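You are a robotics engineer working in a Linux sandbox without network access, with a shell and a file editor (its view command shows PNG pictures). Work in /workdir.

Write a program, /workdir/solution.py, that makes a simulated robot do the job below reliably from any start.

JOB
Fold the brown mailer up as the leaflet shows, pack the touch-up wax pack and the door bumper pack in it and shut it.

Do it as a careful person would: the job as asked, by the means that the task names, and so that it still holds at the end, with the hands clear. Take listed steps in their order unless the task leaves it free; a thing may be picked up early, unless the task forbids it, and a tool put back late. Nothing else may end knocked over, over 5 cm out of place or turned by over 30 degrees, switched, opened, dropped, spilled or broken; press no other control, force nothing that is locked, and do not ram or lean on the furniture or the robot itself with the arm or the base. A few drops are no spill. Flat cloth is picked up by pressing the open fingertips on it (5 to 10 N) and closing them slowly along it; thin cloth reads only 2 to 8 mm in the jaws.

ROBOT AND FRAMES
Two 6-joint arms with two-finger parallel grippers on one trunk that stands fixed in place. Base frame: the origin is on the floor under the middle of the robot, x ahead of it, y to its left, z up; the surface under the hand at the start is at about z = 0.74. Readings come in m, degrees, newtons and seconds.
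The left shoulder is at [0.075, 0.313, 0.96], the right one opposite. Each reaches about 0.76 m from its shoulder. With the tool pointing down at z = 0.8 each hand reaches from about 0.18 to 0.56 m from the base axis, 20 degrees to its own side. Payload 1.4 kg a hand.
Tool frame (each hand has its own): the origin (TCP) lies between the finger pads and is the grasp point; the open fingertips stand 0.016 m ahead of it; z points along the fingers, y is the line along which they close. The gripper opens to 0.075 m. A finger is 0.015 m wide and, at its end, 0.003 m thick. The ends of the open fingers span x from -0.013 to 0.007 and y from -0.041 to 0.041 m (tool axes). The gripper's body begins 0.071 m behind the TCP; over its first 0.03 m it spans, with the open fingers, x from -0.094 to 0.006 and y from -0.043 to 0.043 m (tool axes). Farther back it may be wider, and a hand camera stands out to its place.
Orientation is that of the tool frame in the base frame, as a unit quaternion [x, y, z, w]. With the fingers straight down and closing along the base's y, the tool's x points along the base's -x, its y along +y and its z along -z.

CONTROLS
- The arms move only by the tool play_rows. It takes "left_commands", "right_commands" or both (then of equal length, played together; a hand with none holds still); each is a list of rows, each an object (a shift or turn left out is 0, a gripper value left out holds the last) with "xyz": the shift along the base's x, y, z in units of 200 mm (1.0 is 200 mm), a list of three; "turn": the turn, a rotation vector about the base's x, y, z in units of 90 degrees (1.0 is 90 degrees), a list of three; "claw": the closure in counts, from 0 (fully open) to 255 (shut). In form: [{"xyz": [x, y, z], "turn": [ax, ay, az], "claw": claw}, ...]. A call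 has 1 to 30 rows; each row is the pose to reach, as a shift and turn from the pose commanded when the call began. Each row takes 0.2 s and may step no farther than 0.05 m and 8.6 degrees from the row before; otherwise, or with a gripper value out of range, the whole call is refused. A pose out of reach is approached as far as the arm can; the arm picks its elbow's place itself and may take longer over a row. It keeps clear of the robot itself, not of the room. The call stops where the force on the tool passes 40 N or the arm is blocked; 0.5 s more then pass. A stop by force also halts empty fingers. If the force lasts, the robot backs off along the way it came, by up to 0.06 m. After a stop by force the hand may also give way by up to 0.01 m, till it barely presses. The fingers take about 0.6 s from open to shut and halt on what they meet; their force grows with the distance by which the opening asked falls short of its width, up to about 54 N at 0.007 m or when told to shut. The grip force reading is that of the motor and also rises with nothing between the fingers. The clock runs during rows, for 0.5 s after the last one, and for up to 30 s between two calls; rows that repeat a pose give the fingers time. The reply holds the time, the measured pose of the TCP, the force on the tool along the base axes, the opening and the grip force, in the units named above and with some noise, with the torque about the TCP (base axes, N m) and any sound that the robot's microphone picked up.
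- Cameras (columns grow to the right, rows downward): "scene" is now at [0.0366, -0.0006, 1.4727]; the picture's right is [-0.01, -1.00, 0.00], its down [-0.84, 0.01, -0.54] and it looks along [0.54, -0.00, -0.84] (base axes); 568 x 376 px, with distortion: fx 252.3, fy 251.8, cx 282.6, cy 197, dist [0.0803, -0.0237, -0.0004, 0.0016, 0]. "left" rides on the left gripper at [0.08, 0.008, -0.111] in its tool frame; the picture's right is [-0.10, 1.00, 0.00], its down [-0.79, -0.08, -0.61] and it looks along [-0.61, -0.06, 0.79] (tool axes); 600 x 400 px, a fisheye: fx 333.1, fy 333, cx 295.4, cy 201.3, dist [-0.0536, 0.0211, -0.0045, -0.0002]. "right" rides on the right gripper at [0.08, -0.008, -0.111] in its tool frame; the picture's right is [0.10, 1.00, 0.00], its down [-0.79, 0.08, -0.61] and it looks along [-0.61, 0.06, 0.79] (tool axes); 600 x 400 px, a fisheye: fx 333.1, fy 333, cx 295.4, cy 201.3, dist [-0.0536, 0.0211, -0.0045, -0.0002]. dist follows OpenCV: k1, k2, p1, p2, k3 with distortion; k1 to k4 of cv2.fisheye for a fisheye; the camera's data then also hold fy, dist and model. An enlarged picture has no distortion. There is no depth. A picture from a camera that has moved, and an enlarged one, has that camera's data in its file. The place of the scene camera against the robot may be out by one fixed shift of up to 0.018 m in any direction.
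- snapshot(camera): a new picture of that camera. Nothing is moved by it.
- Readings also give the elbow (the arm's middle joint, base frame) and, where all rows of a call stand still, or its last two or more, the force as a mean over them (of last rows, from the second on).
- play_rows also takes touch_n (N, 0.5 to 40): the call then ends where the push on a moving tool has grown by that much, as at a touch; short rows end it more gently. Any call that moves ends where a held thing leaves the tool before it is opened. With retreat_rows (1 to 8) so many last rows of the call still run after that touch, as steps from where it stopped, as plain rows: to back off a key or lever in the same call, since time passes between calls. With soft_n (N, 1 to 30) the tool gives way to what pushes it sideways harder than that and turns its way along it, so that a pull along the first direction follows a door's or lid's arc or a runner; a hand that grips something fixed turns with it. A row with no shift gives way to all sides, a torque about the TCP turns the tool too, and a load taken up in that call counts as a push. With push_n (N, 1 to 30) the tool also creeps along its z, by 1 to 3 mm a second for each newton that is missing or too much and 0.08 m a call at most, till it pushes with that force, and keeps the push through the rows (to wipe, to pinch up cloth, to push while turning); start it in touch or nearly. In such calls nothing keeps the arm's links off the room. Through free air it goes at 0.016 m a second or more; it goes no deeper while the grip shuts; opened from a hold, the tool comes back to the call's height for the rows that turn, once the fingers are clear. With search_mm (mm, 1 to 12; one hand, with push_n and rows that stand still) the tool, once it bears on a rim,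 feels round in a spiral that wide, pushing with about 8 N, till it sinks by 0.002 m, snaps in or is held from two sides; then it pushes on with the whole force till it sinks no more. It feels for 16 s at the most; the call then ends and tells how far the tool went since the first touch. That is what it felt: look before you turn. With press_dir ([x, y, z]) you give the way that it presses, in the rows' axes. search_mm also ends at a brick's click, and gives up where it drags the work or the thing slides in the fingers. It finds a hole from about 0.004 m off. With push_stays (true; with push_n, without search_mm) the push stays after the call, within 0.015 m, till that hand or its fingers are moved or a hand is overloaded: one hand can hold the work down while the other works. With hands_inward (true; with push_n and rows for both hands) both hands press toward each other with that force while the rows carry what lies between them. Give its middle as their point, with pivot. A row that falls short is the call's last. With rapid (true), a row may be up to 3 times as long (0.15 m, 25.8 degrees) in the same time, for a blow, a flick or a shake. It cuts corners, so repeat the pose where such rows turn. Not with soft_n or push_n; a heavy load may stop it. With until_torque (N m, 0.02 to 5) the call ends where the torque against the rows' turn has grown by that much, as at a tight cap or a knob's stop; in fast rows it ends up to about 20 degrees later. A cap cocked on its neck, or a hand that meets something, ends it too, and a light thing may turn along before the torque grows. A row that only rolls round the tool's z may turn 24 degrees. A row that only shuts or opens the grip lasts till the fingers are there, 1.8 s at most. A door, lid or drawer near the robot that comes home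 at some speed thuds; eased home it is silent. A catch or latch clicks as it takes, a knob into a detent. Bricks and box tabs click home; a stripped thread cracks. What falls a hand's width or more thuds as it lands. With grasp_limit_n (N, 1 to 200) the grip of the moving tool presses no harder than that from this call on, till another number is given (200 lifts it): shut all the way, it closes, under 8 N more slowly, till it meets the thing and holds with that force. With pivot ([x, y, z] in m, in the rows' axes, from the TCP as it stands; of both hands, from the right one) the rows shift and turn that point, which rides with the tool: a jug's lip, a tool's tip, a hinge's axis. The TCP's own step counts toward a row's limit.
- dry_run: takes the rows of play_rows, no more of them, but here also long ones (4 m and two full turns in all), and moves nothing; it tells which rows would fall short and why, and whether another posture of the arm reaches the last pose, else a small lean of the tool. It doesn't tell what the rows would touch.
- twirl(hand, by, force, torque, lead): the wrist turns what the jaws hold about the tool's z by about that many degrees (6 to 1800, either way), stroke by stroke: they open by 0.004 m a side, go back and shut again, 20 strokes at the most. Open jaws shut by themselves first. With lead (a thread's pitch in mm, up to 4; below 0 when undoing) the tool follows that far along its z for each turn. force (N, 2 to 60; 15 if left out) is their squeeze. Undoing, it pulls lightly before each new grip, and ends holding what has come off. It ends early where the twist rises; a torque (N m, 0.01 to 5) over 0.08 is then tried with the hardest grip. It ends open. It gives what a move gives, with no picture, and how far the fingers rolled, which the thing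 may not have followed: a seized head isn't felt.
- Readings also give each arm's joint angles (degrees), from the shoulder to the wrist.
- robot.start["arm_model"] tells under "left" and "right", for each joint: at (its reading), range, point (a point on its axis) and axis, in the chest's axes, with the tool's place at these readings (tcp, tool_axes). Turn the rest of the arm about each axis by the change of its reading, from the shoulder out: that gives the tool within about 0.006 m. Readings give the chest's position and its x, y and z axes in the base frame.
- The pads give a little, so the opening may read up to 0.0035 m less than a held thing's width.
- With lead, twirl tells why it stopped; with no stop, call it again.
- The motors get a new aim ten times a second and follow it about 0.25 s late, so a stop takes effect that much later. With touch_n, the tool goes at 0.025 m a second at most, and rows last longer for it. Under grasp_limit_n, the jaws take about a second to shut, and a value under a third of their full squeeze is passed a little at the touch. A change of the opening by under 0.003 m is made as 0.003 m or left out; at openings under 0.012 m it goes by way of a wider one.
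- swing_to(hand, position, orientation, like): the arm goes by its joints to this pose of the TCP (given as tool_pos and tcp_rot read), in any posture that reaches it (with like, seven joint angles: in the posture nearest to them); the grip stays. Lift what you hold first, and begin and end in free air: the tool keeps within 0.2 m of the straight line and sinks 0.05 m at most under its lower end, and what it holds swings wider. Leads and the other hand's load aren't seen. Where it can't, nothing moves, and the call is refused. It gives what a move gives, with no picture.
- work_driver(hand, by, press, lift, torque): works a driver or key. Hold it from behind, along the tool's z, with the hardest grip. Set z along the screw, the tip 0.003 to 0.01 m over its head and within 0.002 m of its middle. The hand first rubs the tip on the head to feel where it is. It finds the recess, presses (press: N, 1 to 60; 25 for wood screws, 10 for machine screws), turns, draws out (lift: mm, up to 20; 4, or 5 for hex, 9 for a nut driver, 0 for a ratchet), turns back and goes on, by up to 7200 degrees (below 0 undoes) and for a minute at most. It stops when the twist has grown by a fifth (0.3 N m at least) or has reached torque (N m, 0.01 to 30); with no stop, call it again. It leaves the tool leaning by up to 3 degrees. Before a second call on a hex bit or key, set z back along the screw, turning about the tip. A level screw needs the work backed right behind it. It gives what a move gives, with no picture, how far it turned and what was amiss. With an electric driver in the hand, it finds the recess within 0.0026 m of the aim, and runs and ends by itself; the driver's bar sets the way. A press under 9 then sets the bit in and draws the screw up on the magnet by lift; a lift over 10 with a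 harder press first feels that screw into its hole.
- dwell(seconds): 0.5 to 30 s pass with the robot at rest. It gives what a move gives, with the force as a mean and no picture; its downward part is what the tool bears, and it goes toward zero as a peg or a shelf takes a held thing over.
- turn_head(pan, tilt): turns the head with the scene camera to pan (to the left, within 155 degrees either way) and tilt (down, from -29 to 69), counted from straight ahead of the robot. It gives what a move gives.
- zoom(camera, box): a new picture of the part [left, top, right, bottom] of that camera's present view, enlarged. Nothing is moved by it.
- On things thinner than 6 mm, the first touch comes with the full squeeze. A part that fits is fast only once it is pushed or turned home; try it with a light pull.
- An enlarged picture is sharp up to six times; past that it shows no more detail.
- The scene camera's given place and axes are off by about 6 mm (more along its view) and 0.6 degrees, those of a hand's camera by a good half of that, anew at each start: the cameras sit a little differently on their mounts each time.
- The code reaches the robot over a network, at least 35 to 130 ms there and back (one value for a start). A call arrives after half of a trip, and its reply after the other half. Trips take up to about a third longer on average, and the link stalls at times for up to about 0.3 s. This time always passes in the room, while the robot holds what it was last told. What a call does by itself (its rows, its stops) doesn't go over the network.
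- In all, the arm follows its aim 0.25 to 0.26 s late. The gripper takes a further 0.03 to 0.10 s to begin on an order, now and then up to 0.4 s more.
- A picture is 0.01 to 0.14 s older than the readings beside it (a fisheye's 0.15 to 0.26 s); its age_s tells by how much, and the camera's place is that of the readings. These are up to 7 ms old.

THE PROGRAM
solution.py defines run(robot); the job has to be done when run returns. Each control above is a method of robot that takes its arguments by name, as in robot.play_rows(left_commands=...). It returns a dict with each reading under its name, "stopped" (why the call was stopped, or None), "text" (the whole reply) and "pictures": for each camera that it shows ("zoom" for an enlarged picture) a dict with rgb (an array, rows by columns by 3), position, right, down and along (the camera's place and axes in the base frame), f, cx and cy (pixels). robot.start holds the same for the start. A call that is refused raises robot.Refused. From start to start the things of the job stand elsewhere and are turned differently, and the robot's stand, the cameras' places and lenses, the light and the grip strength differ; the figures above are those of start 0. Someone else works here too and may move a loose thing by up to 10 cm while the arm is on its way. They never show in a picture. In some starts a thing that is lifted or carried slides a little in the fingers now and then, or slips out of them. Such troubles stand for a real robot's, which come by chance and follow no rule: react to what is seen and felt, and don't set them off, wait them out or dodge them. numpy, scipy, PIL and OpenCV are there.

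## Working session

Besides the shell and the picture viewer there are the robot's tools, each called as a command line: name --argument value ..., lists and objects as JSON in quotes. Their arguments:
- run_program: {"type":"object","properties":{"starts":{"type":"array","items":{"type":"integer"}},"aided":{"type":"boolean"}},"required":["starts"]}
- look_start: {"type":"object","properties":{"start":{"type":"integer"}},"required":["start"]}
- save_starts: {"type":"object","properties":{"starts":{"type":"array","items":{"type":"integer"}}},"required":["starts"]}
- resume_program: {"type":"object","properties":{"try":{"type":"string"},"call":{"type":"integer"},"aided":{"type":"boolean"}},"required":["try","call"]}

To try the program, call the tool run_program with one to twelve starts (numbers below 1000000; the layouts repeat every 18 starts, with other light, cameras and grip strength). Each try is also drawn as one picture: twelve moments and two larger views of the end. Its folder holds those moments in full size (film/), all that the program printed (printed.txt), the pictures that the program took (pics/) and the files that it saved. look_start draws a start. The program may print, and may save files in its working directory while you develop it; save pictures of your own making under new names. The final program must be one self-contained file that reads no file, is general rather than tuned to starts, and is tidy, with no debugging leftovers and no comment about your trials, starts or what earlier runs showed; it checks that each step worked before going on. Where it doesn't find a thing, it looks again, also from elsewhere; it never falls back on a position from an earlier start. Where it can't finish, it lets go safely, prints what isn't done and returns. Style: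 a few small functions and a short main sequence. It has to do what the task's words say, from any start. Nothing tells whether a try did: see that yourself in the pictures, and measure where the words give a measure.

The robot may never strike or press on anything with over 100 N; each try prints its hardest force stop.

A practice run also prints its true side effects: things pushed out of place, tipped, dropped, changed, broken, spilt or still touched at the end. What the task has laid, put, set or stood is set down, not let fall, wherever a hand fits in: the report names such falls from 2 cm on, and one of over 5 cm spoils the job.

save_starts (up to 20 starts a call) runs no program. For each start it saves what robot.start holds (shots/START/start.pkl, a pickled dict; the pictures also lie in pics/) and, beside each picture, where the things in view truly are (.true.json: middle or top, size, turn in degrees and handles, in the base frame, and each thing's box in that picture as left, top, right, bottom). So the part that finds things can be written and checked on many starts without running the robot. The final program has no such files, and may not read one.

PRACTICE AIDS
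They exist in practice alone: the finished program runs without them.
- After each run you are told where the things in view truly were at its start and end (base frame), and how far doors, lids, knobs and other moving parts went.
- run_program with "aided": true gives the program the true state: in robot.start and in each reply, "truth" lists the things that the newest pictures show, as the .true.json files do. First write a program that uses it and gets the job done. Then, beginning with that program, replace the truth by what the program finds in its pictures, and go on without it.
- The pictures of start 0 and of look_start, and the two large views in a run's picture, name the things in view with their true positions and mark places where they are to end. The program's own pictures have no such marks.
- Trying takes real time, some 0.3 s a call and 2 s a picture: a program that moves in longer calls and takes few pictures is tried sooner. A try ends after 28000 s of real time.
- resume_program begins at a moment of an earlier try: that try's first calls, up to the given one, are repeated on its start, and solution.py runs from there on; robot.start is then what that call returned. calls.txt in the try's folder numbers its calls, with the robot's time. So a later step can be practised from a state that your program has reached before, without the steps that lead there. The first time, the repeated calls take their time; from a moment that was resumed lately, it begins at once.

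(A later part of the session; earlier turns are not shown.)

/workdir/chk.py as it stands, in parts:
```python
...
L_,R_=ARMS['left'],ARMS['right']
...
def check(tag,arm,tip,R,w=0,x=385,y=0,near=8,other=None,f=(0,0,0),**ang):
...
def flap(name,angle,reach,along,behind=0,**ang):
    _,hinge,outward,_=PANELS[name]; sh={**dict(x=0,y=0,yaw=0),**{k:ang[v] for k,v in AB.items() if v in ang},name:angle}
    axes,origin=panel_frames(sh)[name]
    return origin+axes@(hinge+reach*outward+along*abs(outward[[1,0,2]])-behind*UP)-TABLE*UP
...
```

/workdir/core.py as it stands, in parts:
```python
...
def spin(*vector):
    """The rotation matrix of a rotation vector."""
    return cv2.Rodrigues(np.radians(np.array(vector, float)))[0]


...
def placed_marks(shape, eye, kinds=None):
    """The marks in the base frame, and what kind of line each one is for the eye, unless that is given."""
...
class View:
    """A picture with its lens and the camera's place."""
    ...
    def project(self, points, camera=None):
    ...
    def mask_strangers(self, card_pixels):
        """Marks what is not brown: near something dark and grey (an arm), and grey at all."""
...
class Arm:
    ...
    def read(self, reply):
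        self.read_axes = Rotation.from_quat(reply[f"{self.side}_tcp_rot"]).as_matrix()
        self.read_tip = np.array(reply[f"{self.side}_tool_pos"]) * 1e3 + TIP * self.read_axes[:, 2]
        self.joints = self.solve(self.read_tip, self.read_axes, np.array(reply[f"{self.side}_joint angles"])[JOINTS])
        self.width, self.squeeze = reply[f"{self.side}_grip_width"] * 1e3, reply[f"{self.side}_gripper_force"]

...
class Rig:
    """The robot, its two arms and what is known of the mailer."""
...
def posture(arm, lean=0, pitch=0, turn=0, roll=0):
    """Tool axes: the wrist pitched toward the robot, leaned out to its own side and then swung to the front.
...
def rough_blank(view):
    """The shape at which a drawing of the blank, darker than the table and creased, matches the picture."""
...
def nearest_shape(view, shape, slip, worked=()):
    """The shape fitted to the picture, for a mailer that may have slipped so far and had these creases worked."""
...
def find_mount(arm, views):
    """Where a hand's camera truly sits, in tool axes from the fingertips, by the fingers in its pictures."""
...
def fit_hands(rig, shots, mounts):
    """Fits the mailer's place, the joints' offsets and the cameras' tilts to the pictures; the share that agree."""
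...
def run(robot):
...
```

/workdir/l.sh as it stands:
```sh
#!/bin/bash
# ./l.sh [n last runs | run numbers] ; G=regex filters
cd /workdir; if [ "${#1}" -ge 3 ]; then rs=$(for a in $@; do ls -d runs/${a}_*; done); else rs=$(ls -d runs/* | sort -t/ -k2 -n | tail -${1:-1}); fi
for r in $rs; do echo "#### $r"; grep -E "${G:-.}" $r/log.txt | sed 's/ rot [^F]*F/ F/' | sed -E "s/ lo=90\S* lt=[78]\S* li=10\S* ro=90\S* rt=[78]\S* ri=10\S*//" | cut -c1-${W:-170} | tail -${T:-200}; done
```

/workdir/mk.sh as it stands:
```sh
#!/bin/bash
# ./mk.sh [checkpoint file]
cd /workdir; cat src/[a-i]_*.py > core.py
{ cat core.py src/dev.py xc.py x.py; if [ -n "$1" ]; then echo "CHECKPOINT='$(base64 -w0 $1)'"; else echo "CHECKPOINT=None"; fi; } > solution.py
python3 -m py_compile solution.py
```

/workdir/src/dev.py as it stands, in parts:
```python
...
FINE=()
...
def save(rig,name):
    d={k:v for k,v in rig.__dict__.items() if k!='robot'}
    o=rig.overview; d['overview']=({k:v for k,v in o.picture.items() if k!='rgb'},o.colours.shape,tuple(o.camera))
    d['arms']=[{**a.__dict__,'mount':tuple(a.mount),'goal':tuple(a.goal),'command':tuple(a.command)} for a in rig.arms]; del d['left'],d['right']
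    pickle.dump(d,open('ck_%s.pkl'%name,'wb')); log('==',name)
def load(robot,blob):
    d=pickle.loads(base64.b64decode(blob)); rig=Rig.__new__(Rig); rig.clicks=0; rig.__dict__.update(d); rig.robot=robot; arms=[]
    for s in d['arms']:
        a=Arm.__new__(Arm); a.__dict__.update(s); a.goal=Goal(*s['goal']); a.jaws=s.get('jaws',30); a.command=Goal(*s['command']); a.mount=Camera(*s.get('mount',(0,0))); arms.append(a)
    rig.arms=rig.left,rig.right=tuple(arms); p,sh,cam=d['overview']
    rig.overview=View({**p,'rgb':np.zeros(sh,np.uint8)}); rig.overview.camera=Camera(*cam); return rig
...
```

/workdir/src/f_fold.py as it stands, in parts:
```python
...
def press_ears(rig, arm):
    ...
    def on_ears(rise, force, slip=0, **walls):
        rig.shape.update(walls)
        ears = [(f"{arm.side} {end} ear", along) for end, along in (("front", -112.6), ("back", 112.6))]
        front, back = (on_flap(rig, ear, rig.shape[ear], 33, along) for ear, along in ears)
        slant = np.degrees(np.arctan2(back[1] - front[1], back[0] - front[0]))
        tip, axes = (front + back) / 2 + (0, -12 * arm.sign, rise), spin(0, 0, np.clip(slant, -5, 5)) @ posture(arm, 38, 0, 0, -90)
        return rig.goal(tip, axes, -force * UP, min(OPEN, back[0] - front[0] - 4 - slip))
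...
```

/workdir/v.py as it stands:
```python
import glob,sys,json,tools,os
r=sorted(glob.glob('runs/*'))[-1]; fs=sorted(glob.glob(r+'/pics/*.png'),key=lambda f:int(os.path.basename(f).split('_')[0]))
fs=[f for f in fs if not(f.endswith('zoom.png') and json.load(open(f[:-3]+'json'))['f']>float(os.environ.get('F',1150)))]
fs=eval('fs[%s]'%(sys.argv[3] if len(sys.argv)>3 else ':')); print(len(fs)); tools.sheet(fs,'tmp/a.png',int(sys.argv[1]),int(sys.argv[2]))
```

View /workdir/runs/083_start8/film.png

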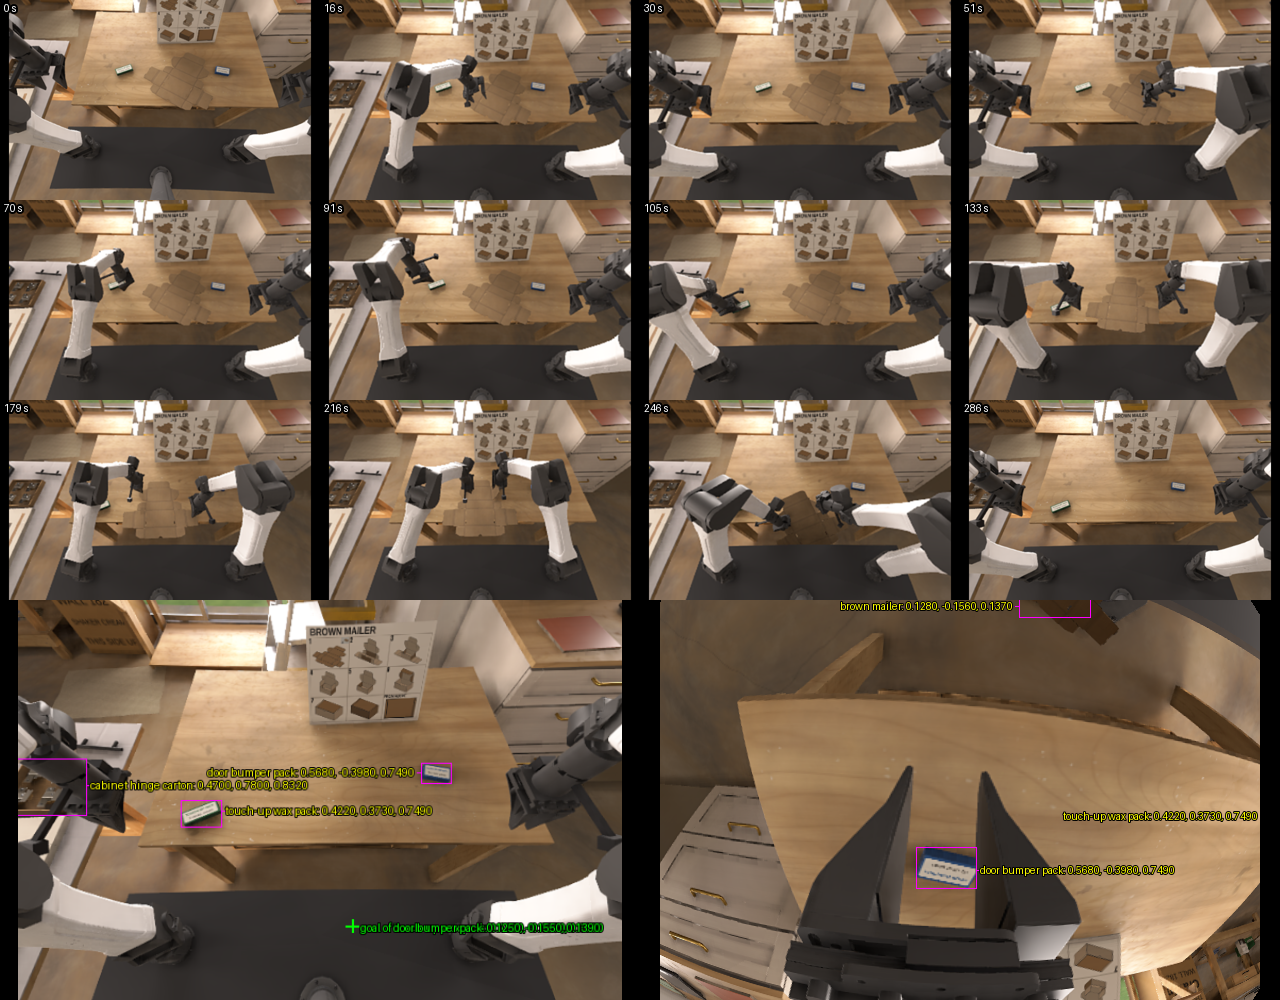

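```bash
cd /workdir && python3 - <<'E'
import pickle,numpy as np
REC,_=pickle.load(open('runs/083_start8/rec.pkl','rb'))
for r in REC:
    if 79<r['n']<97:
        a=r['r']; print(r['n'],'t%.0f'%a['time'],[ (np.round(np.array(a[s+'_tool_pos'])*1e3).astype(int).tolist(),np.round(a[s+'_force']).astype(int).tolist()) for s in('left','right')])
E
G='==|SV|TROUBLE|GAVE' W=150 ./l.sh 083 | sed -n '/start9/,$p'; python3 t_d.py "[350,365,380,392]" "[-7,0,7]" lift back; sed -n 1,200p chk.py | head -70
```

```text
80 t118 [([546, 72, 832], [-9, 4, 0]), ([360, -272, 825], [-4, 0, 1])]
81 t125 [([468, 135, 758], [7, -3, 6]), ([356, -245, 756], [3, -4, 6])]
82 t130 [([356, 201, 757], [6, -1, 7]), ([358, -198, 756], [-4, -6, 10])]
83 t133 [([360, 224, 844], [1, -1, -2]), ([363, -220, 844], [-1, 1, -2])]
84 t136 [([278, 424, 967], [0, -1, -2]), ([276, -427, 967], [-2, 1, -4])]
86 t139 [([406, 182, 827], [-7, 2, 1]), ([360, -212, 826], [-7, 0, 0])]
87 t145 [([356, 200, 757], [7, -1, 8]), ([355, -198, 756], [2, -4, 6])]
88 t148 [([360, 224, 844], [-3, -1, -3]), ([359, -220, 844], [-1, 1, -2])]
89 t151 [([275, 422, 966], [4, 2, -2]), ([274, -424, 968], [0, 0, -3])]
93 t172 [([455, 137, 828], [-6, 2, 1]), ([321, -199, 824], [-5, -1, 0])]
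94 t179 [([526, 117, 758], [-8, 3, 7]), ([350, -201, 756], [-7, -1, 10])]
95 t180 [([539, 114, 759], [-11, 6, 10]), ([356, -201, 756], [-6, -1, 11])]
96 t183 [([513, 143, 837], [5, -1, 0]), ([362, -223, 844], [0, 0, -3])]
#### runs/083_start9
51 SV 265 43 -19  ag 0.09 0.10
== 056_clear_pack_d
70 SV 265 43 -19 d(-0 +0 -0.0) ag 0.09 0.10
== 073_slide
78 SV 295 6 -1 d(-1 +0 +0.2) ag 0.15
== 078_lift_lid
102 SV 297 6 0 d(-1 +0 -0.2) B=43/40 lfe=0. L=1/7 rw=32. ag 0.20
== 102_bend_back_wall
121 SV 296 4 1 d(-1 +0 +0.3) B=84. lfe=0. lbe=0. rbe=0. L=3/8 rw=32. ag 0.15
== 121_slide
127 SV 399 1 8 d(-0 +0 +0.0) B=78. lfe=0. lbe=0. rbe=0. L=3/8 rw=32. ag 0.17
== 127_crack_front_wall
142 SV 389 -0 9 d(-1 +0 +0.4) F=21. B=73. lfe=0. lbe=0. rbe=0. L=3. rw=33. ag 0.22
== 142_slide
147 SV 415 0 7 d(-0 +1 +0.4) F=19/22 B=73. lfe=0. lbe=0. rbe=0. L=2. rw=33. ag 0.23
== 147_bend_front_wall
171 SV 424 -3 11 d(-1 +0 +0.3) F=82. B=73. lfe=0. rfe=0. lbe=0. rbe=0. L=2. rw=34. ag 0.18
== 171_carry_box
178 SV 405 3 -3 d(-1 +1 +0.5) F=82. B=73. lfe=0. rfe=0. lbe=0. rbe=0. L=2. rw=33. ag 0.17
== 178_fold_ears_r
210 SV 405 2 -3 d(-0 +0 +0.8) F=77. B=72. lfe=0. rfe=87. lbe=0. rbe=85. L=2/5 rw=33. ag 0.16
== 210_fold_ears_l
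242 SV 404 2 -3 d(-0 +1 +0.4) F=76. B=71. lfe=89. rfe=87. lbe=88. rbe=85. L=1. rw=33. ag 0.16
== 242_raise_side_r
266 SV 404 3 -3 d(-1 +0 +0.4) F=76. B=71. lfe=89. rfe=87. lbe=88. rbe=85. ro=45. rt=15/12 ri=0/7 L=1. rw=34. ag 0.17
== 266_roll_side_r
301 SV 410 -6 2 d(-1 +1 +0.3) F=74/83 B=76. lfe=89/71 rfe=86. lbe=88/70 rbe=85. ro=55. rt=49/59 ri=42/29 L=1. rw=33/49 ag 0.10 0.10
== 301_roll_side_r
346 SV 409 27 1 d(-2 +1 +0.5) F=73/83 B=79. lfe=89/71 rfe=87. lbe=88/70 rbe=85/78 ro=28/24 rt=49/55 ri=41/14 L=-2. rw=36/43 ag -0.08 0.10
== 346_roll_side_r
390 SV 409 27 1 d(+85 -42 +59.5) F=73/11 B=79/65 lfe=89/67 rfe=87/76 lbe=88/70 rbe=85. ro=28 rt=49 ri=41/16 L=-2. rw=36/40 T=0. ag -0.21 -0.15
GAVE UP the mailer's shape can't be made out
lift yaws [-7, 0, 7] 350: lj3-3 . . | 365: lmi-38 . . | 380: lj4-99 lj3-14 rj3-0 | 392: lj4-99 lmi-89 rj3-14
back yaws [-7, 0, 7] 350: . . rmi-49 | 365: . . rj4-99 | 380: . rj3-5 rj4-99 | 392: . rmi-36 rj4-99
"""design aid: clearance of the gripper to the panels"""
from core import *
import pickle
ZS=[16,8,-8,-11,-31,-43,-49,-52,-57]; XS=[-5,-12,-25,-28,-45,-60,-80,-92,-92]; TS=[2.3,3.5,6,7,15,20,23,24,24]
def cloud(w):
    P=[];L=[]
    for z in np.r_[np.arange(16,-10,-2.),np.arange(-10,-72,-4.)]:
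        x0=np.interp(-z,-np.array(ZS),XS); t=np.interp(-z,-np.array(ZS),TS)
        for s in (1,-1):
            for x in np.linspace(x0,6.5,int((6.5-x0)/3)+2):
                for y in np.linspace(0,t,int(t/3)+2):
                    if y in(0,t) or x in(x0,6.5) or z==16: P.append((x,s*(w/2+y),z)); L.append(('tip' if z>6 else 'fin')+('' if w<5 else '+-'[s<0]))
    def box(x0,x1,y0,y1,z0,z1,l):
        for x in np.linspace(x0,x1,int((x1-x0)/5)+2):
            for y in np.linspace(y0,y1,int((y1-y0)/5)+2):
                for z in np.linspace(z0,z1,int((z1-z0)/5)+2):
                    if x in(x0,x1) or y in(y0,y1) or z in(z0,z1): P.append((x,y,z)); L.append(l)
    box(-94,6,-43,43,-88,-71,'rail'); box(-74,-14,-30,30,-150,-88,'wrist'); box(-14,95,-16,16,-125,-101,'cam')
    return np.array(P)-(0,0,16),np.array(L)
CL={}
def slab(P,outline):
    a=outline; b=np.roll(a,-1,0); d=P[:,None,:2]-a; e=b-a; f=np.clip((d*e).sum(-1)/(e*e).sum(-1),0,1)
    dist=np.linalg.norm(d-f[...,None]*e,axis=-1).min(1); c=e[:,0]*d[...,1]-e[:,1]*d[...,0]
    dist[(c>=0).all(1)|(c<=0).all(1)]=0
    return np.hypot(dist,np.maximum(abs(P[:,2])-1.4,0))
ck=pickle.load(open('runs/011_start15/ck_cal.pkl','rb')); ARMS={}
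for st in ck['arms']:
    A=Arm.__new__(Arm); A.__dict__.update(st); A.offsets=np.zeros(6); ARMS[A.side]=A
L_,R_=ARMS['left'],ARMS['right']
AB={'front wall':'F','back wall':'B','left front ear':'lfe','right front ear':'rfe','left back ear':'lbe','right back ear':'rbe','left outer wall':'lo','left wall top':'lt','left inner wall':'li','right outer wall':'ro','right wall top':'rt','right inner wall':'ri','lid':'L','left lid wing':'lw','right lid wing':'rw','tuck flap':'T','floor':'floor'}
def tube(a,b,r):
    d=unit(b-a); e=unit(np.cross(d,(.3,.5,.8))); f=np.cross(d,e); n=int(np.linalg.norm(b-a)/8)+2
    ring=np.array([cos(t)*e+sin(t)*f for t in range(0,360,15)])
    return np.vstack([p+r*ring for p in np.linspace(a,b,n)]+[p+r*k*ring for p in (a,b) for k in (.3,.65)])
def body(arm,tip,R,w,x,y):
    if w not in CL: CL[w]=cloud(w)
    C,Lb=CL[w]; o=np.array([x,y,0.]); T=np.array(tip,float)+(x,y,TABLE)
    q=arm.solve(T,R,arm.home); t,RR,Pv,S=arm.chain(q); Pv=Pv-o
    parts=[(C@R.T+T-o,Lb)]
    for l,P in ('m5',tube(Pv[4]-70*S[4],Pv[4]+58*S[4],32)),('m4',tube(Pv[3]-38*S[3],Pv[3]+38*S[3],35)),('fore',tube(Pv[3],Pv[2],33)): parts.append((P,np.full(len(P),l)))
    return np.vstack([p for p,_ in parts]),np.concatenate([l for _,l in parts]),q,np.linalg.norm(t-T)
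def check(tag,arm,tip,R,w=0,x=385,y=0,near=8,other=None,f=(0,0,0),**ang):
    shape=dict(x=0,y=0,yaw=0,**{k:ang.get(v,0) for k,v in AB.items()})
    P,Lb,q,miss=body(arm,tip,R,w,x,y); out=[]
    for n,(ax,o) in panel_frames(shape).items():
        d=slab((P-o)@ax,PANELS[n].outline)
        s=' '.join('%s%.0f'%(l,d[Lb==l].min()) for l in sorted(set(Lb[d<near])))
        if s: out.append(AB[n]+':'+s)
    if other:
        from scipy.spatial import cKDTree
        Q,Lq,_,_=body(*other,x,y); d,k=cKDTree(Q).query(P); i=d.argmin(); out.append('OTHER %s-%s %.0f'%(Lb[i],Lq[k[i]],d[i]))
    arm.aim=q; arm.drift=np.zeros(6); g=Goal(np.array(tip,float)+(x,y,TABLE),R,np.array(f,float)); c=arm.lead(g); cam=c.tip+c.axes@(95,0,-131)
    if cam[0]<200 and 760<cam[2]<890: out.append('STAND cam x%.0f z%.0f'%(cam[0],cam[2]))
    if np.linalg.norm(c.tip-g.tip)>100: out.append('LEAD %.0f %.0f'%(np.linalg.norm(c.tip-g.tip),np.linalg.norm(turn_between(R,c.axes))))
    big=~np.char.startswith(Lb,'tip')&~np.char.startswith(Lb,'fin'); low=P[big,2].min()-TABLE
    m=np.minimum(q-arm.limits[:,0],arm.limits[:,1]-q); m[2]=q[2]-40
    print('%-10s'%tag,np.round(tip).astype(int),'| '+', '.join(out),'| low %.0f j%d %.0f'%(low,m.argmin()+1,m.min()),'MISS %.0f'%miss if miss>.5 else '')
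def flap(name,angle,reach,along,behind=0,**ang):
    _,hinge,outward,_=PANELS[name]; sh={**dict(x=0,y=0,yaw=0),**{k:ang[v] for k,v in AB.items() if v in ang},name:angle}
    axes,origin=panel_frames(sh)[name]
    return origin+axes@(hinge+reach*outward+along*abs(outward[[1,0,2]])-behind*UP)-TABLE*UP
def clear(arm,tip,R,w=0,x=385,y=0,skip=(),**ang):
    """smallest clearance (and to what), penetration proxy of skipped panels"""
    shape=dict(x=0,y=0,yaw=0,**{k:ang.get(v,0) for k,v in AB.items()})
    P,Lb,q,miss=body(arm,tip,R,w,x,y); P=P[::2]; Lb=Lb[::2]; best=(99,'')
    for n,(ax,o) in panel_frames(shape).items():
        if AB[n] in skip: continue
        loc=(P-o)@ax; k=abs(loc[:,2])<best[0]+2
        if k.any():
            d=slab(loc[k],PANELS[n].outline)
```

```bash
cd /workdir
sed -i 's/@ posture(arm, 38, 0, 0, -90)/@ posture(arm, 51, 0, 0, -90)/' src/f_fold.py && ./mk.sh && python3 t_d.py "[390,402,414,426]" "[-10,-5,0,5]" rollr; python3 - <<'E'
from chk import *
box=dict(F=90,B=90,lfe=90,rfe=90,lbe=90,rbe=90,ro=90,rt=60,ri=60,rw=33)
for lean in 38,45,51,55:
    check('ears%d'%lean,L_,(0,78,58+ (lean-50)*0),posture(L_,lean,0,0,-90),40,x=404,near=6,f=(0,0,-13),other=(R_,(0,-90,32),posture(R_,-11,33),20),**box)
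for u in -35,-25,-15:
    check('hold%d'%u,L_,(u,62,3),posture(L_,38,roll=90),0,x=350,near=25,B=96,rw=50,other=(R_,flap('right lid wing',52,24,172,B=96),spin(0,-96,0)@posture(R_,38,15-.55*96),0))
E
```

```text
rollr yaws [-10, -5, 0, 5] 390: rst-0 . . lj6-6 | 402: . . . lj6-6 | 414: . . . lj6-5 | 426: . . . lj6-5
ears38     [ 0 78 58] | lfe:fin+2 tip+0, lbe:fin-2 tip-0, OTHER cam-m5 44 | low 69 j6 13 
ears45     [ 0 78 58] | lfe:fin+1 tip+0, lbe:fin-1 tip-0, OTHER cam-m5 62 | low 53 j6 14 
ears51     [ 0 78 58] | lfe:fin+1 tip+0, lbe:fin-1 tip-0, OTHER cam-m5 77 | low 40 j6 14 
ears55     [ 0 78 58] | lfe:fin+0 tip+0, lbe:fin-0 tip-0, OTHER cam-m5 88 | low 31 j6 15 Traceback (most recent call last):
  File "<stdin>", line 6, in <module>
  File "/workdir/chk.py", line 60, in flap
    axes,origin=panel_frames(sh)[name]
                ~~~~~~~~~~~~^^^^
  File "/workdir/core.py", line 129, in panel_frames
    folded = axes @ spin(*np.array([outward[1], -outward[0], 0]) * shape[name])
                                                                   ~~~~~^^^^^^
KeyError: 'front wall'
```

```bash
cd /workdir && sed -i 's/\*\*{k:ang\[v\] for k,v in AB.items() if v in ang},name:angle/**{k:ang.get(v,0) for k,v in AB.items()},name:angle/' chk.py && python3 - <<'E'
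from chk import *
for u in -35,-25,-15:
  for B in 70,96:
    check('hold%d'%u,L_,(u,62,3),posture(L_,38,roll=90),0,x=350,near=30,B=B,rw=50,other=(R_,flap('right lid wing',52,24,172,B=B),spin(0,-B,0)@posture(R_,38,15-.55*B),0))
E
cat > x.py <<'E'
STOP='raise_side'; PEEK=True; FINE=('F','B')
experiment=whole
E
ls runs/083_start9/ck*; ./mk.sh runs/083_start9/ck_266_roll_side_r.pkl
```

```text
hold-35    [-35  62   3] | floor:fin4 tip0, F:fin18 tip18, lfe:fin25 tip28, lo:fin18 tip21, OTHER rail-tip 154 | low 37 j5 57 
hold-35    [-35  62   3] | floor:fin4 tip0, F:fin18 tip18, L:m57, T:m50, lfe:fin25 tip28, lw:m512, lo:fin18 tip21, OTHER fin-tip 131 | low 37 j5 57 
hold-25    [-25  62   3] | floor:fin4 tip0, F:fin28 tip28, lo:fin18 tip21, OTHER fin-tip 149 | low 37 j5 56 
hold-25    [-25  62   3] | floor:fin4 tip0, F:fin28 tip28, L:m55 rail22, T:m50, lw:m59 rail25, lo:fin18 tip21, OTHER fin-tip 129 | low 37 j5 56 
hold-15    [-15  62   3] | floor:fin4 tip0, lo:fin18 tip21, OTHER fin-tip 144 | low 37 j5 56 
hold-15    [-15  62   3] | floor:fin4 tip0, L:m55 rail12 wrist24, T:m50 wrist29, lbe:rail23, lw:m56 rail15 wrist23, lo:fin18 tip21, OTHER fin-tip 127 | low 37 j5 56 
runs/083_start9/ck_056_clear_pack_d.pkl
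runs/083_start9/ck_073_slide.pkl
runs/083_start9/ck_078_lift_lid.pkl
runs/083_start9/ck_102_bend_back_wall.pkl
runs/083_start9/ck_121_slide.pkl
runs/083_start9/ck_127_crack_front_wall.pkl
runs/083_start9/ck_142_slide.pkl
runs/083_start9/ck_147_bend_front_wall.pkl
runs/083_start9/ck_171_carry_box.pkl
runs/083_start9/ck_178_fold_ears_r.pkl
runs/083_start9/ck_210_fold_ears_l.pkl
runs/083_start9/ck_242_raise_side_r.pkl
runs/083_start9/ck_266_roll_side_r.pkl
runs/083_start9/ck_301_roll_side_r.pkl
runs/083_start9/ck_346_roll_side_r.pkl
```

resume_program --try "083_start9" --call 266 --aided true

```text
start 9: the program ran to its end; ended at 710 s after 52 calls; force stops 0; side effects: none; picture: runs/084_start9/film.png
truly, at the start (base frame, m): brown mailer middle [0.27, 0.034, 0.741], turned -112.0 degrees; touch-up wax pack middle [0.375, 0.379, 0.749], turned -15.0 degrees; brown mailer inside top [0.274, 0.033, 0.743], turned -112.0 degrees; door bumper pack middle [0.352, -0.286, 0.749], turned 44.0 degrees; brown mailer right back ear middle [0.307, -0.105, 0.741], turned to 0.0 degrees (shut 90.0, open 0.0); brown mailer back wall middle [0.352, 0.001, 0.741], turned to -0.0 degrees (shut 90.0, open 0.0); brown mailer right lid wing middle [0.392, -0.13, 0.741], turned to 0.0 degrees (shut 90.0, open 0.0); brown mailer right outer wall middle [0.223, -0.082, 0.741], turned to -0.0 degrees (shut 90.0, open 0.0); brown mailer right wall top middle [0.21, -0.114, 0.741], turned to 0.0 degrees (shut 90.0, open 0.0); brown mailer lid middle [0.432, -0.032, 0.741], turned to -0.0 degrees (shut 90.0, open 0.0); brown mailer left outer wall middle [0.318, 0.15, 0.741], turned to -0.0 degrees (shut 90.0, open 0.0); brown mailer right inner wall middle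 [0.197, -0.146, 0.741], turned to 0.0 degrees (shut 90.0, open 0.0); brown mailer left wall top middle [0.331, 0.182, 0.741], turned to 0.0 degrees (shut 90.0, open 0.0); brown mailer left front ear middle [0.234, 0.173, 0.741], turned to -0.0 degrees (shut 90.0, open 0.0); brown mailer left inner wall middle [0.344, 0.214, 0.741], turned to 0.0 degrees (shut 90.0, open 0.0); brown mailer left back ear middle [0.394, 0.108, 0.741], turned to 0.0 degrees (shut 90.0, open 0.0)
truly, at the end (base frame, m): brown mailer middle [0.417, -0.018, 0.741], turned -90.0 degrees; touch-up wax pack middle [0.375, 0.379, 0.749], turned -15.0 degrees; brown mailer inside top [0.421, -0.018, 0.743], turned -90.0 degrees; door bumper pack middle [0.401, -0.386, 0.749], turned 44.0 degrees; brown mailer left inner wall middle [0.418, 0.176, 0.743], turned to -0.0 degrees (shut 90.0, open 0.0); brown mailer left wall top middle [0.418, 0.141, 0.742], turned to 0.2 degrees (shut 90.0, open 0.0); brown mailer left lid wing middle [0.471, 0.087, 0.86], turned to 0.1 degrees (shut 90.0, open 0.0); brown mailer right lid wing middle [0.455, -0.118, 0.859], turned to 39.7 degrees (shut 90.0, open 0.0); brown mailer left front ear middle [0.385, 0.08, 0.771], turned to 70.7 degrees (shut 90.0, open 0.0); brown mailer right wall top middle [0.416, -0.109, 0.806], turned to 69.5 degrees (shut 90.0, open 0.0); brown mailer left outer wall middle [0.417, 0.107, 0.742], turned to 0.6 degrees (shut 90.0, open 0.0); brown mailer right front ear middle [0.385, -0.108, 0.771], turned to 89.5 degrees (shut 90.0, open 0.0); brown mailer right outer wall middle [0.416, -0.112, 0.773], turned to 89.8 degrees (shut 90.0, open 0.0); brown mailer right inner wall middle [0.416, -0.104, 0.776], turned to 108.6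 degrees (shut 90.0, open 0.0); brown mailer left back ear middle [0.449, 0.079, 0.771], turned to 71.6 degrees (shut 90.0, open 0.0); brown mailer right back ear middle [0.447, -0.109, 0.771], turned to 89.5 degrees (shut 90.0, open 0.0)
truly, parts that move: brown mailer right back ear turns from 90 (shut) to 0 (open) degrees: 0 at the start, -5.7 to 144.6 on the way, 89.5 at the end; brown mailer back wall turns from 90 (shut) to 0 (open) degrees: -0 at the start, -0 to 138.5 on the way, 91.4 at the end; brown mailer right lid wing turns from 90 (shut) to 0 (open) degrees: 0 at the start, 0 to 91 on the way, 39.7 at the end; brown mailer right outer wall turns from 90 (shut) to 0 (open) degrees: -0 at the start, -0.6 to 96.5 on the way, 89.8 at the end; brown mailer right wall top turns from 90 (shut) to 0 (open) degrees: 0 at the start, -0.1 to 99 on the way, 69.5 at the end; brown mailer lid turns from 90 (shut) to 0 (open) degrees: -0 at the start, -1.6 to 16.8 on the way, -0 at the end; brown mailer left outer wall turns from 90 (shut) to 0 (open) degrees: -0 at the start, -0 to 2.5 on the way, 0.6 at the end; brown mailer right inner wall turns from 90 (shut) to 0 (open) degrees: 0 at the start, 0 to 109.7 on the way, 108.6 at the end
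```

```bash
cd /workdir && T=70 W=170 ./l.sh 084; F=1400 python3 v.py 4 350
```

```text
#### runs/084_start9
== 266_roll_side_r
272 f1.2 r tip -1.2 -157.3 84.8 err -1.2 2.3 1.4 F -1 -2 -4 w 60.2
273 f1.4 r tip -1.4 -124.7 91.6 err -1.4 1.1 1.2 F -2 -3 -1 w 60.2
274 f1.6 r tip -1.9 -100.1 83.5 err -1.9 -2.3 -2.4 F -6 -5 3 w 60.2
275 f1.7 r tip -2.1 -87.1 72.7 err -2.1 -5.2 -3.0 F -3 -4 3 w 60.2
276 f1.8 r tip -2.0 -82.8 63.5 err -2.0 -6.0 -1.4 F -3 -5 4 w 60.2
277 level TRUE 408 -13 -6  F=75.2 B=70.5 lfe=88 rfe=119 lbe=87 rbe=115 ro=96 rt=58 ri=23 L=4 rw=32
280 on ears l tip 0.5 80.0 65.1 err -2.4 1.1 0.6 F 0 -1 15 w 74.2
281 on ears TRUE 409 -12 -6  F=73.1 B=70.6 lfe=88 rfe=114 lbe=88 rbe=115 ro=96 rt=60 ri=20 L=5 rw=32
282 drawn l tip -0.6 81.0 56.2 err -0.6 2.0 -1.2 F -2 1 16 w 34.2
283 ears TRUE 409 -12 -6  F=88.9 B=88.9 lfe=86 rfe=90 lbe=87 rbe=90 ro=90 rt=68 ri=18 L=4 rw=32
285 leaning r tip 4.8 -85.0 41.1 err 4.8 0.7 4.1 F -4 -4 1 w 33.3
286  TRUE 416 -15 -2  F=89.0 B=88.9 lfe=81 rfe=90 lbe=85 rbe=90 ro=90 rt=99 ri=52 L=-6 rw=87
287 upright g53 r tip 5.6 -82.1 39.8 err 5.6 7.9 7.8 F 1 6 2 w 33.9
288  TRUE 416 -15 -2  F=89.3 B=88.9 lfe=81 rfe=90 lbe=85 rbe=90 ro=90 rt=99 ri=44 L=-4 rw=77
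290 leaning r tip 1.8 -88.5 42.0 err 1.8 -2.7 5.0 F -4 -6 3 w 33.3
291  TRUE 415 -17 -2  F=89.6 B=89.4 lfe=76 rfe=89 lbe=80 rbe=89 ro=89 rt=98 ri=53 L=-7 rw=89
292 upright g53 r tip 3.8 -84.8 40.3 err 3.8 5.2 8.3 F 0 6 3 w 33.6
293  TRUE 415 -17 -2  F=89.8 B=89.4 lfe=76 rfe=90 lbe=80 rbe=90 ro=90 rt=98 ri=44 L=-5 rw=77
295 leaning r tip 2.3 -92.1 42.2 err 2.3 -6.3 5.2 F -4 -5 3 w 33.3
296  TRUE 415 -21 -2  F=90.3 B=90.6 lfe=72 rfe=90 lbe=74 rbe=90 ro=89 rt=98 ri=54 L=-9 rw=90
297 upright g45 r tip 6.4 -92.1 42.6 err 6.4 -2.1 10.6 F -2 -3 6 w 17.9
298  TRUE 417 -20 -1  F=90.4 B=90.0 lfe=72 rfe=91 lbe=75 rbe=91 ro=90 rt=89 ri=74 L=-3 rw=73
300 leaning r tip 3.7 -91.1 44.6 err 3.7 -5.3 7.6 F -5 -7 4 w 30.5
301  TRUE 418 -20 -1  F=90.9 B=91.1 lfe=69 rfe=90 lbe=72 rbe=90 ro=90 rt=97 ri=56 L=-3 rw=91
302 upright g25 r tip 4.3 -97.0 44.6 err 4.3 -7.0 12.6 F -1 -2 8 w 9.8
303  TRUE 418 -20 -1  F=91.1 B=91.1 lfe=69 rfe=90 lbe=72 rbe=90 ro=90 rt=70 ri=110 L=-1 rw=77
304 slide 8 g24 r tip 3.6 -97.4 44.4 err 3.6 -7.4 -0.2 F -2 -3 4 w 9.8
305 slide 10 g25 r tip 3.5 -97.5 44.4 err 3.5 -7.5 -0.1 F -3 -3 7 w 9.8
306 slide 12 g25 r tip 4.0 -98.6 44.1 err 4.0 -8.6 -0.2 F -2 -4 9 w 9.8
307 slide 14 g24 r tip 4.0 -98.9 43.9 err 4.0 -8.9 -0.2 F -2 -3 13 w 9.8
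308 slide 16 g25 r tip 3.9 -99.0 43.8 err 3.9 -9.0 -0.1 F -4 -4 15 w 9.8
309 slide 18 g24 r tip 3.9 -99.4 43.8 err 3.9 -9.4 -0.0 F -5 -5 18 w 9.8
310  TRUE 418 -20 -1  F=91.2 B=91.1 lfe=69 rfe=90 lbe=72 rbe=90 ro=90 rt=72 ri=108 L=-1 rw=77
318 SV 404 3 -3 d(-10 +5 -5.6) F=76/91 B=71/91 lfe=89/71 rfe=87. lbe=88/72 rbe=85/90 ro=45/90 rt=15/70 ri=0/109 L=1. rw=34/40 ag 0.01 -0.01
GAVE UP the mailer's shape can't be made out
4
```

View /workdir/tmp/a.png

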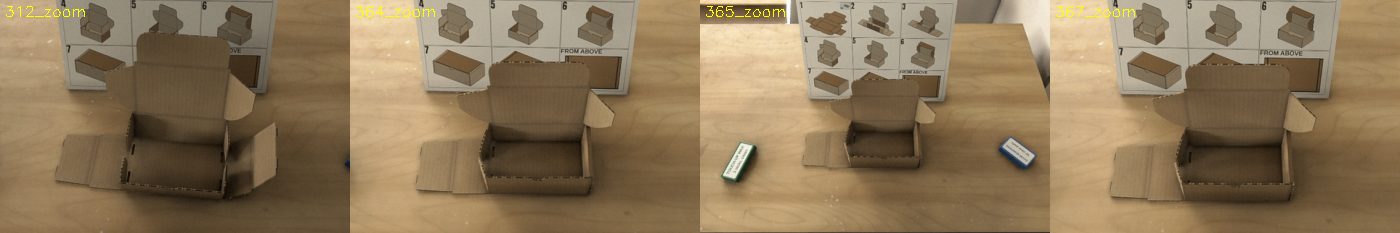

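```bash
cd /workdir && ls runs/084_start9/pics | grep png | tail -22 | tr '\n' ' '; cat v.py; grep -E "trust|cal TRUE" runs/08[03]_start*/log.txt runs/079*/log.txt | cut -c1-190; python3 - <<'E'
from PIL import Image
import glob
fs=sorted(glob.glob('runs/084_start9/pics/*zoom.png'))
fs=[f for f in fs if int(f.split('/')[-1][:3])>315][:14]
print(fs)
ims=[Image.open(f).convert('RGB') for f in [fs[i] for i in (2,3,4,8,9,10)]]
W=568;H=377
s=Image.new('RGB',(3*W,2*H))
for k,i in enumerate(ims): s.paste(i,(k%3*W,k//3*H))
s.save('tmp/a.png')
E
```

```text
312_zoom.png 323_zoom.png 328_zoom.png 330_zoom.png 333_zoom.png 335_zoom.png 338_zoom.png 340_zoom.png 343_zoom.png 346_zoom.png 349_zoom.png 351_zoom.png 358_zoom.png 364_zoom.png 365_zoom.png 367_zoom.png import glob,sys,json,tools,os
r=sorted(glob.glob('runs/*'))[-1]; fs=sorted(glob.glob(r+'/pics/*.png'),key=lambda f:int(os.path.basename(f).split('_')[0]))
fs=[f for f in fs if not(f.endswith('zoom.png') and json.load(open(f[:-3]+'json'))['f']>float(os.environ.get('F',1150)))]
fs=eval('fs[%s]'%(sys.argv[3] if len(sys.argv)>3 else ':')); print(len(fs)); tools.sheet(fs,'tmp/a.png',int(sys.argv[1]),int(sys.argv[2]))
runs/080_start0/log.txt:trust 0.1 0.3 0.4 0.4 0.6 0.7 0.8 0.9 moved 0.1 0.0 0.0 offs 0.1 -2.5 1.4 -0.2 0.8 -0.4 | 1.0 -2.4 1.2 -1.4 1.0 -1.2
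runs/080_start0/log.txt:49 cal TRUE 442 86 -43  
runs/080_start1/log.txt:trust 0.6 0.6 0.8 0.9 0.9 0.9 1.0 1.0 moved 0.0 -0.1 0.0 offs -0.8 -2.1 1.1 1.0 0.4 -1.3 | 1.5 -2.2 0.7 -1.2 0.5 -1.7
runs/080_start1/log.txt:49 cal TRUE 370 27 -50  
runs/080_start8/log.txt:trust 0.2 0.7 0.7 0.8 0.8 0.9 0.9 0.9 moved 0.1 -0.1 0.0 offs -0.3 -2.1 0.9 -0.2 0.3 4.3 | -0.4 -2.6 1.4 -0.8 -1.8 -1.4
runs/080_start8/log.txt:49 cal TRUE 453 -100 -30  
runs/080_start9/log.txt:trust 0.2 0.3 0.5 0.5 0.7 0.7 0.9 0.9 moved 0.0 -0.1 -0.0 offs -2.6 -1.6 1.1 2.2 0.3 2.0 | 3.3 -2.6 1.3 -5.2 0.0 -5.0
runs/080_start9/log.txt:51 cal TRUE 270 34 -22  
runs/083_start8/log.txt:trust 0.7 0.8 0.8 0.8 0.9 0.9 0.9 0.9 moved 0.1 -0.1 0.0 offs -0.4 -2.1 0.9 -0.2 0.2 4.2 | -0.4 -2.6 1.4 -0.8 -1.7 -1.3
runs/083_start8/log.txt:49 cal TRUE 453 -100 -30  
runs/083_start9/log.txt:trust 0.4 0.5 0.6 0.6 0.6 0.9 0.9 0.9 moved 0.0 -0.1 0.0 offs -2.6 -1.5 0.8 2.4 0.4 1.9 | 3.2 -2.4 0.9 -4.9 -0.1 -5.1
runs/083_start9/log.txt:51 cal TRUE 270 34 -22  
runs/079_start0/log.txt:trust 0.2 0.3 0.3 0.4 0.5 0.5 0.7 0.8 moved 0.1 -0.0 0.0 offs -0.3 -2.7 1.7 -0.4 0.7 -0.5 | 1.2 -2.2 0.7 -1.2 1.1 -1.0
runs/079_start0/log.txt:49 cal TRUE 442 86 -43  
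runs/079_start1/log.txt:trust 0.8 0.8 0.9 0.9 0.9 0.9 0.9 0.9 moved 0.0 -0.1 -0.0 offs -0.7 -2.2 1.3 0.8 0.4 -1.2 | 1.5 -2.4 1.0 -1.4 0.4 -1.6
runs/079_start1/log.txt:49 cal TRUE 370 27 -50  
runs/079_start5/log.txt:trust 0.1 0.4 0.4 0.5 0.5 0.6 0.8 0.8 moved 0.1 0.1 0.0 offs 1.0 -2.5 1.5 -0.9 1.3 2.8 | 0.8 -2.5 1.5 -0.7 1.9 -3.2
runs/079_start5/log.txt:49 cal TRUE 371 110 20  
['runs/084_start9/pics/323_zoom.png', 'runs/084_start9/pics/328_zoom.png', 'runs/084_start9/pics/330_zoom.png', 'runs/084_start9/pics/333_zoom.png', 'runs/084_start9/pics/335_zoom.png', 'runs/084_start9/pics/338_zoom.png', 'runs/084_start9/pics/340_zoom.png', 'runs/084_start9/pics/343_zoom.png', 'runs/084_start9/pics/346_zoom.png', 'runs/084_start9/pics/349_zoom.png', 'runs/084_start9/pics/351_zoom.png', 'runs/084_start9/pics/358_zoom.png', 'runs/084_start9/pics/364_zoom.png', 'runs/084_start9/pics/365_zoom.png']
```

View /workdir/tmp/a.png

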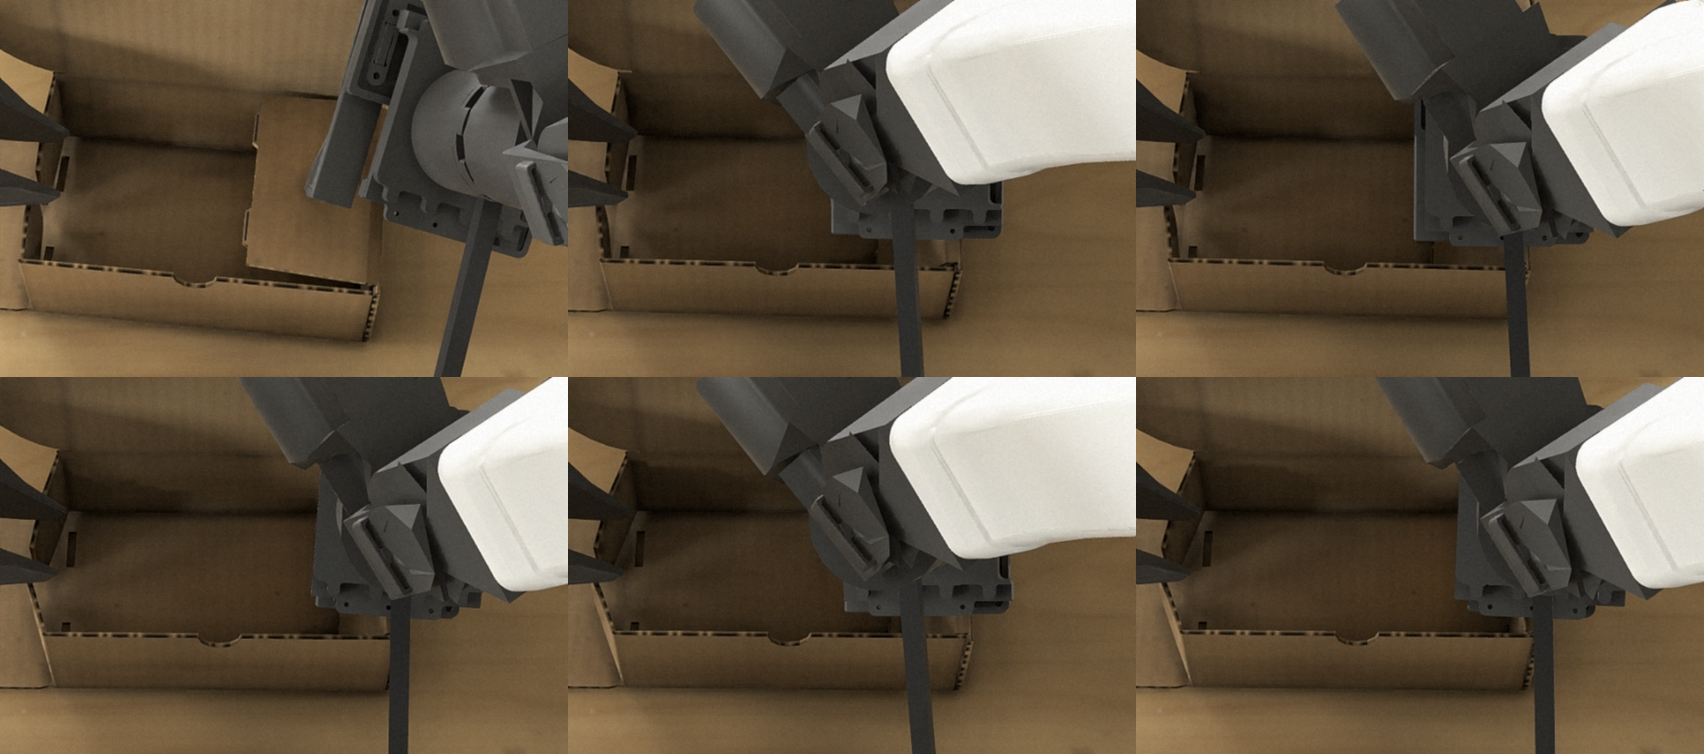

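```bash
cd /workdir && cat > t_cal.py <<'E'
"""offline calibration from a run's pictures"""
import os; os.environ['OMP_NUM_THREADS']='1'
import core,pickle,glob,json,sys
from core import *
from PIL import Image
for n in 'show','log','peek': setattr(core,n,lambda *a,**k:None)
def pic(f):
    d=json.load(open(f[:-3]+'json')); d['rgb']=np.array(Image.open(f).convert('RGB')); return d
class R:
    def __init__(s,n): s.start=pickle.load(open('shots/%d/start.pkl'%n,'rb'))
def load(run,first=0):
    n=int(run.split('start')[1]); rig=Rig(R(n%18)); REC,_=pickle.load(open('runs/%s/rec.pkl'%run,'rb'))
    fs=sorted(glob.glob('runs/%s/pics/*.png'%run)); shots=[]; mounts={}
    for arm in rig.arms:
        mine=[f for f in fs if f.endswith(arm.side+'.png') and '/000_' not in f][first:first+10]; views=[]
        for f in mine:
            v=View(pic(f)); best=None
            for r in REC:
                if arm.side in r['arms']:
                    a=r['r']; R_=Rotation.from_quat(a[arm.side+'_tcp_rot']).as_matrix(); p=np.array(a[arm.side+'_tool_pos'])*1e3+R_@(80,8*arm.sign,-111)
                    d=np.linalg.norm(p-v.camera.origin)
                    if best is None or d<best[0]: best=d,r
            arm.read(best[1]['r']); shots.append((arm,arm.joints,v)); views.append(v)
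        mounts[arm]=find_mount(arm,views)
    zs=[f for f in fs if f.endswith('zoom.png')]; ov=View(pic([f for f in fs if f.endswith('scene.png')][1]))
    rig.overview=ov; v0,view=View(pic(zs[0])),View(pic(zs[1])); v0.camera=view.camera=ov.camera
    guess=rough_blank(v0); view.mask_strangers(view.project(placed_marks(guess,view.camera.origin).points)); rig.shape=nearest_shape(view,guess,6)
    t=[x for x in json.load(open(glob.glob('shots/%d/pics/*scene.true.json'%(n%18))[0])) if x['name']=='brown mailer'][0]
    rig.true=np.array([t['centre'][0]*1e3,t['centre'][1]*1e3,(t['yaw']+270)%360-180])
    return rig,shots,mounts,view
def pose(rig): return np.array([rig.shape[k] for k in('x','y','yaw')])
np.set_printoptions(precision=1,suppress=True,linewidth=200)
if __name__=='__main__':
  for run in sys.argv[1:]:
    rig,shots,mounts,view=load(run); print(run,'true',rig.true,'scene',pose(rig)-rig.true)
    trust=fit_hands(rig,shots,dict(mounts)); print('  hands',pose(rig)-rig.true,rig.left.offsets,rig.right.offsets,'\n  trust',trust)
E
python3 -c "
import json,glob
print(json.load(open(glob.glob('/workdir/shots/9/pics/*scene.true.json')[0]))[0] if 1 else 0)" 2>&1 | cut -c1-300; time python3 t_cal.py 083_start9 083_start8 080_start0 080_start1 079_start5
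```

```text
Traceback (most recent call last):
  File "<string>", line 3, in <module>
    print(json.load(open(glob.glob('/workdir/shots/9/pics/*scene.true.json')[0]))[0] if 1 else 0)
          ~~~~~~~~~~~~~~~~~~~~~~~~~~~~~~~~~~~~~~~~~~~~~~~~~~~~~~~~~~~~~~~~~~~~~~~^^^
KeyError: 0Traceback (most recent call last):
  File "/workdir/t_cal.py", line 35, in <module>
    rig,shots,mounts,view=load(run); print(run,'true',rig.true,'scene',pose(rig)-rig.true)
                          ~~~~^^^^^
  File "/workdir/t_cal.py", line 28, in load
    t=[x for x in json.load(open(glob.glob('shots/%d/pics/*scene.true.json'%(n%18))[0])) if x['name']=='brown mailer'][0]
                                                                                            ~^^^^^^^^
TypeError: string indices must be integers, not 'str'

real	0m1.723s
user	0m1.499s
sys	0m0.169s
```

```bash
cd /workdir && python3 -c "
import json,glob
d=json.load(open(glob.glob('/workdir/shots/9/pics/*scene.true.json')[0])); print({k:str(v)[:200] for k,v in d.items()})"; sed -i "s/for x in json.load(open(glob.glob('shots\/%d\/pics\/\*scene.true.json'%(n%18))\[0\])) if/for x in [v for v in json.load(open(glob.glob('shots\/%d\/pics\/*scene.true.json'%(n%18))[0])).values() if isinstance(v,list)][0] if/" t_cal.py;  time python3 t_cal.py 083_start9 083_start8 080_start0 080_start1 079_start5
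```

```text
{'time_s': '0.0', 'things': "[{'name': 'brown mailer', 'centre': [0.27, 0.034, 0.741], 'size': [0.186, 0.113, 0.003], 'yaw': -112.0, 'tilt': 0, 'foot_top_z': [0.74, 0.743], 'box': [261, 191, 324, 244]}, {'name': 'touch-up wax pac"}
083_start9 true [270.  34. -22.] scene [-9.8 12.3 -0.2]
  hands [-5.1  9.2  2.6] [-2.6 -1.5  0.8  2.4  0.4  1.9] [ 3.2 -2.4  0.9 -4.9 -0.1 -5.1] 
  trust [1.  1.  0.9 1.  1.  1.  0.9 0.9 1.  0.6 0.9 1.  0.4 1.  0.9 0.6 1.  0.6 0.9 0.5]
083_start8 true [ 453. -100.  -30.] scene [-16.1  -3.    0.5]
  hands [-3.6  1.9  0.1] [-0.4 -2.1  0.9 -0.2  0.2  4.2] [-0.4 -2.6  1.4 -0.8 -1.7 -1.3] 
  trust [0.8 1.  0.8 0.9 1.  1.  0.8 1.  1.  1.  0.9 1.  0.7 0.9 1.  0.9 0.9 1.  0.9 0.9]
080_start0 true [442.  86. -43.] scene [-2.1 14.4  0. ]
  hands [-7.4  3.   0.4] [ 0.1 -2.5  1.4 -0.2  0.8 -0.4] [ 1.  -2.4  1.2 -1.4  1.  -1.2] 
  trust [0.4 1.  0.1 1.  0.9 0.8 0.6 0.7 0.9 0.3 0.4 1.  0.9 1.  0.9 0.9 0.9 1.  1.  1. ]
080_start1 true [370.  27. -50.] scene [-10.   -2.5   0.3]
  hands [-7.2  6.2  0.8] [-0.8 -2.1  1.1  1.   0.4 -1.3] [ 1.5 -2.2  0.7 -1.2  0.5 -1.7] 
  trust [0.6 1.  1.  1.  0.9 1.  0.9 1.  1.  1.  1.  1.  0.6 1.  1.  1.  1.  0.8 1.  0.9]
079_start5 true [371. 110.  20.] scene [-4.1 -5.3  0.6]
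  hands [-7.7 -3.7  0.4] [ 1.  -2.5  1.5 -0.9  1.3  2.8] [ 0.8 -2.5  1.5 -0.7  1.9 -3.2] 
  trust [0.5 0.8 0.1 0.8 1.  0.8 0.9 0.5 0.9 0.8 0.4 1.  0.4 1.  1.  0.9 1.  0.6 0.8 0.8]
real	0m25.687s
user	0m25.845s
sys	0m0.631s
```

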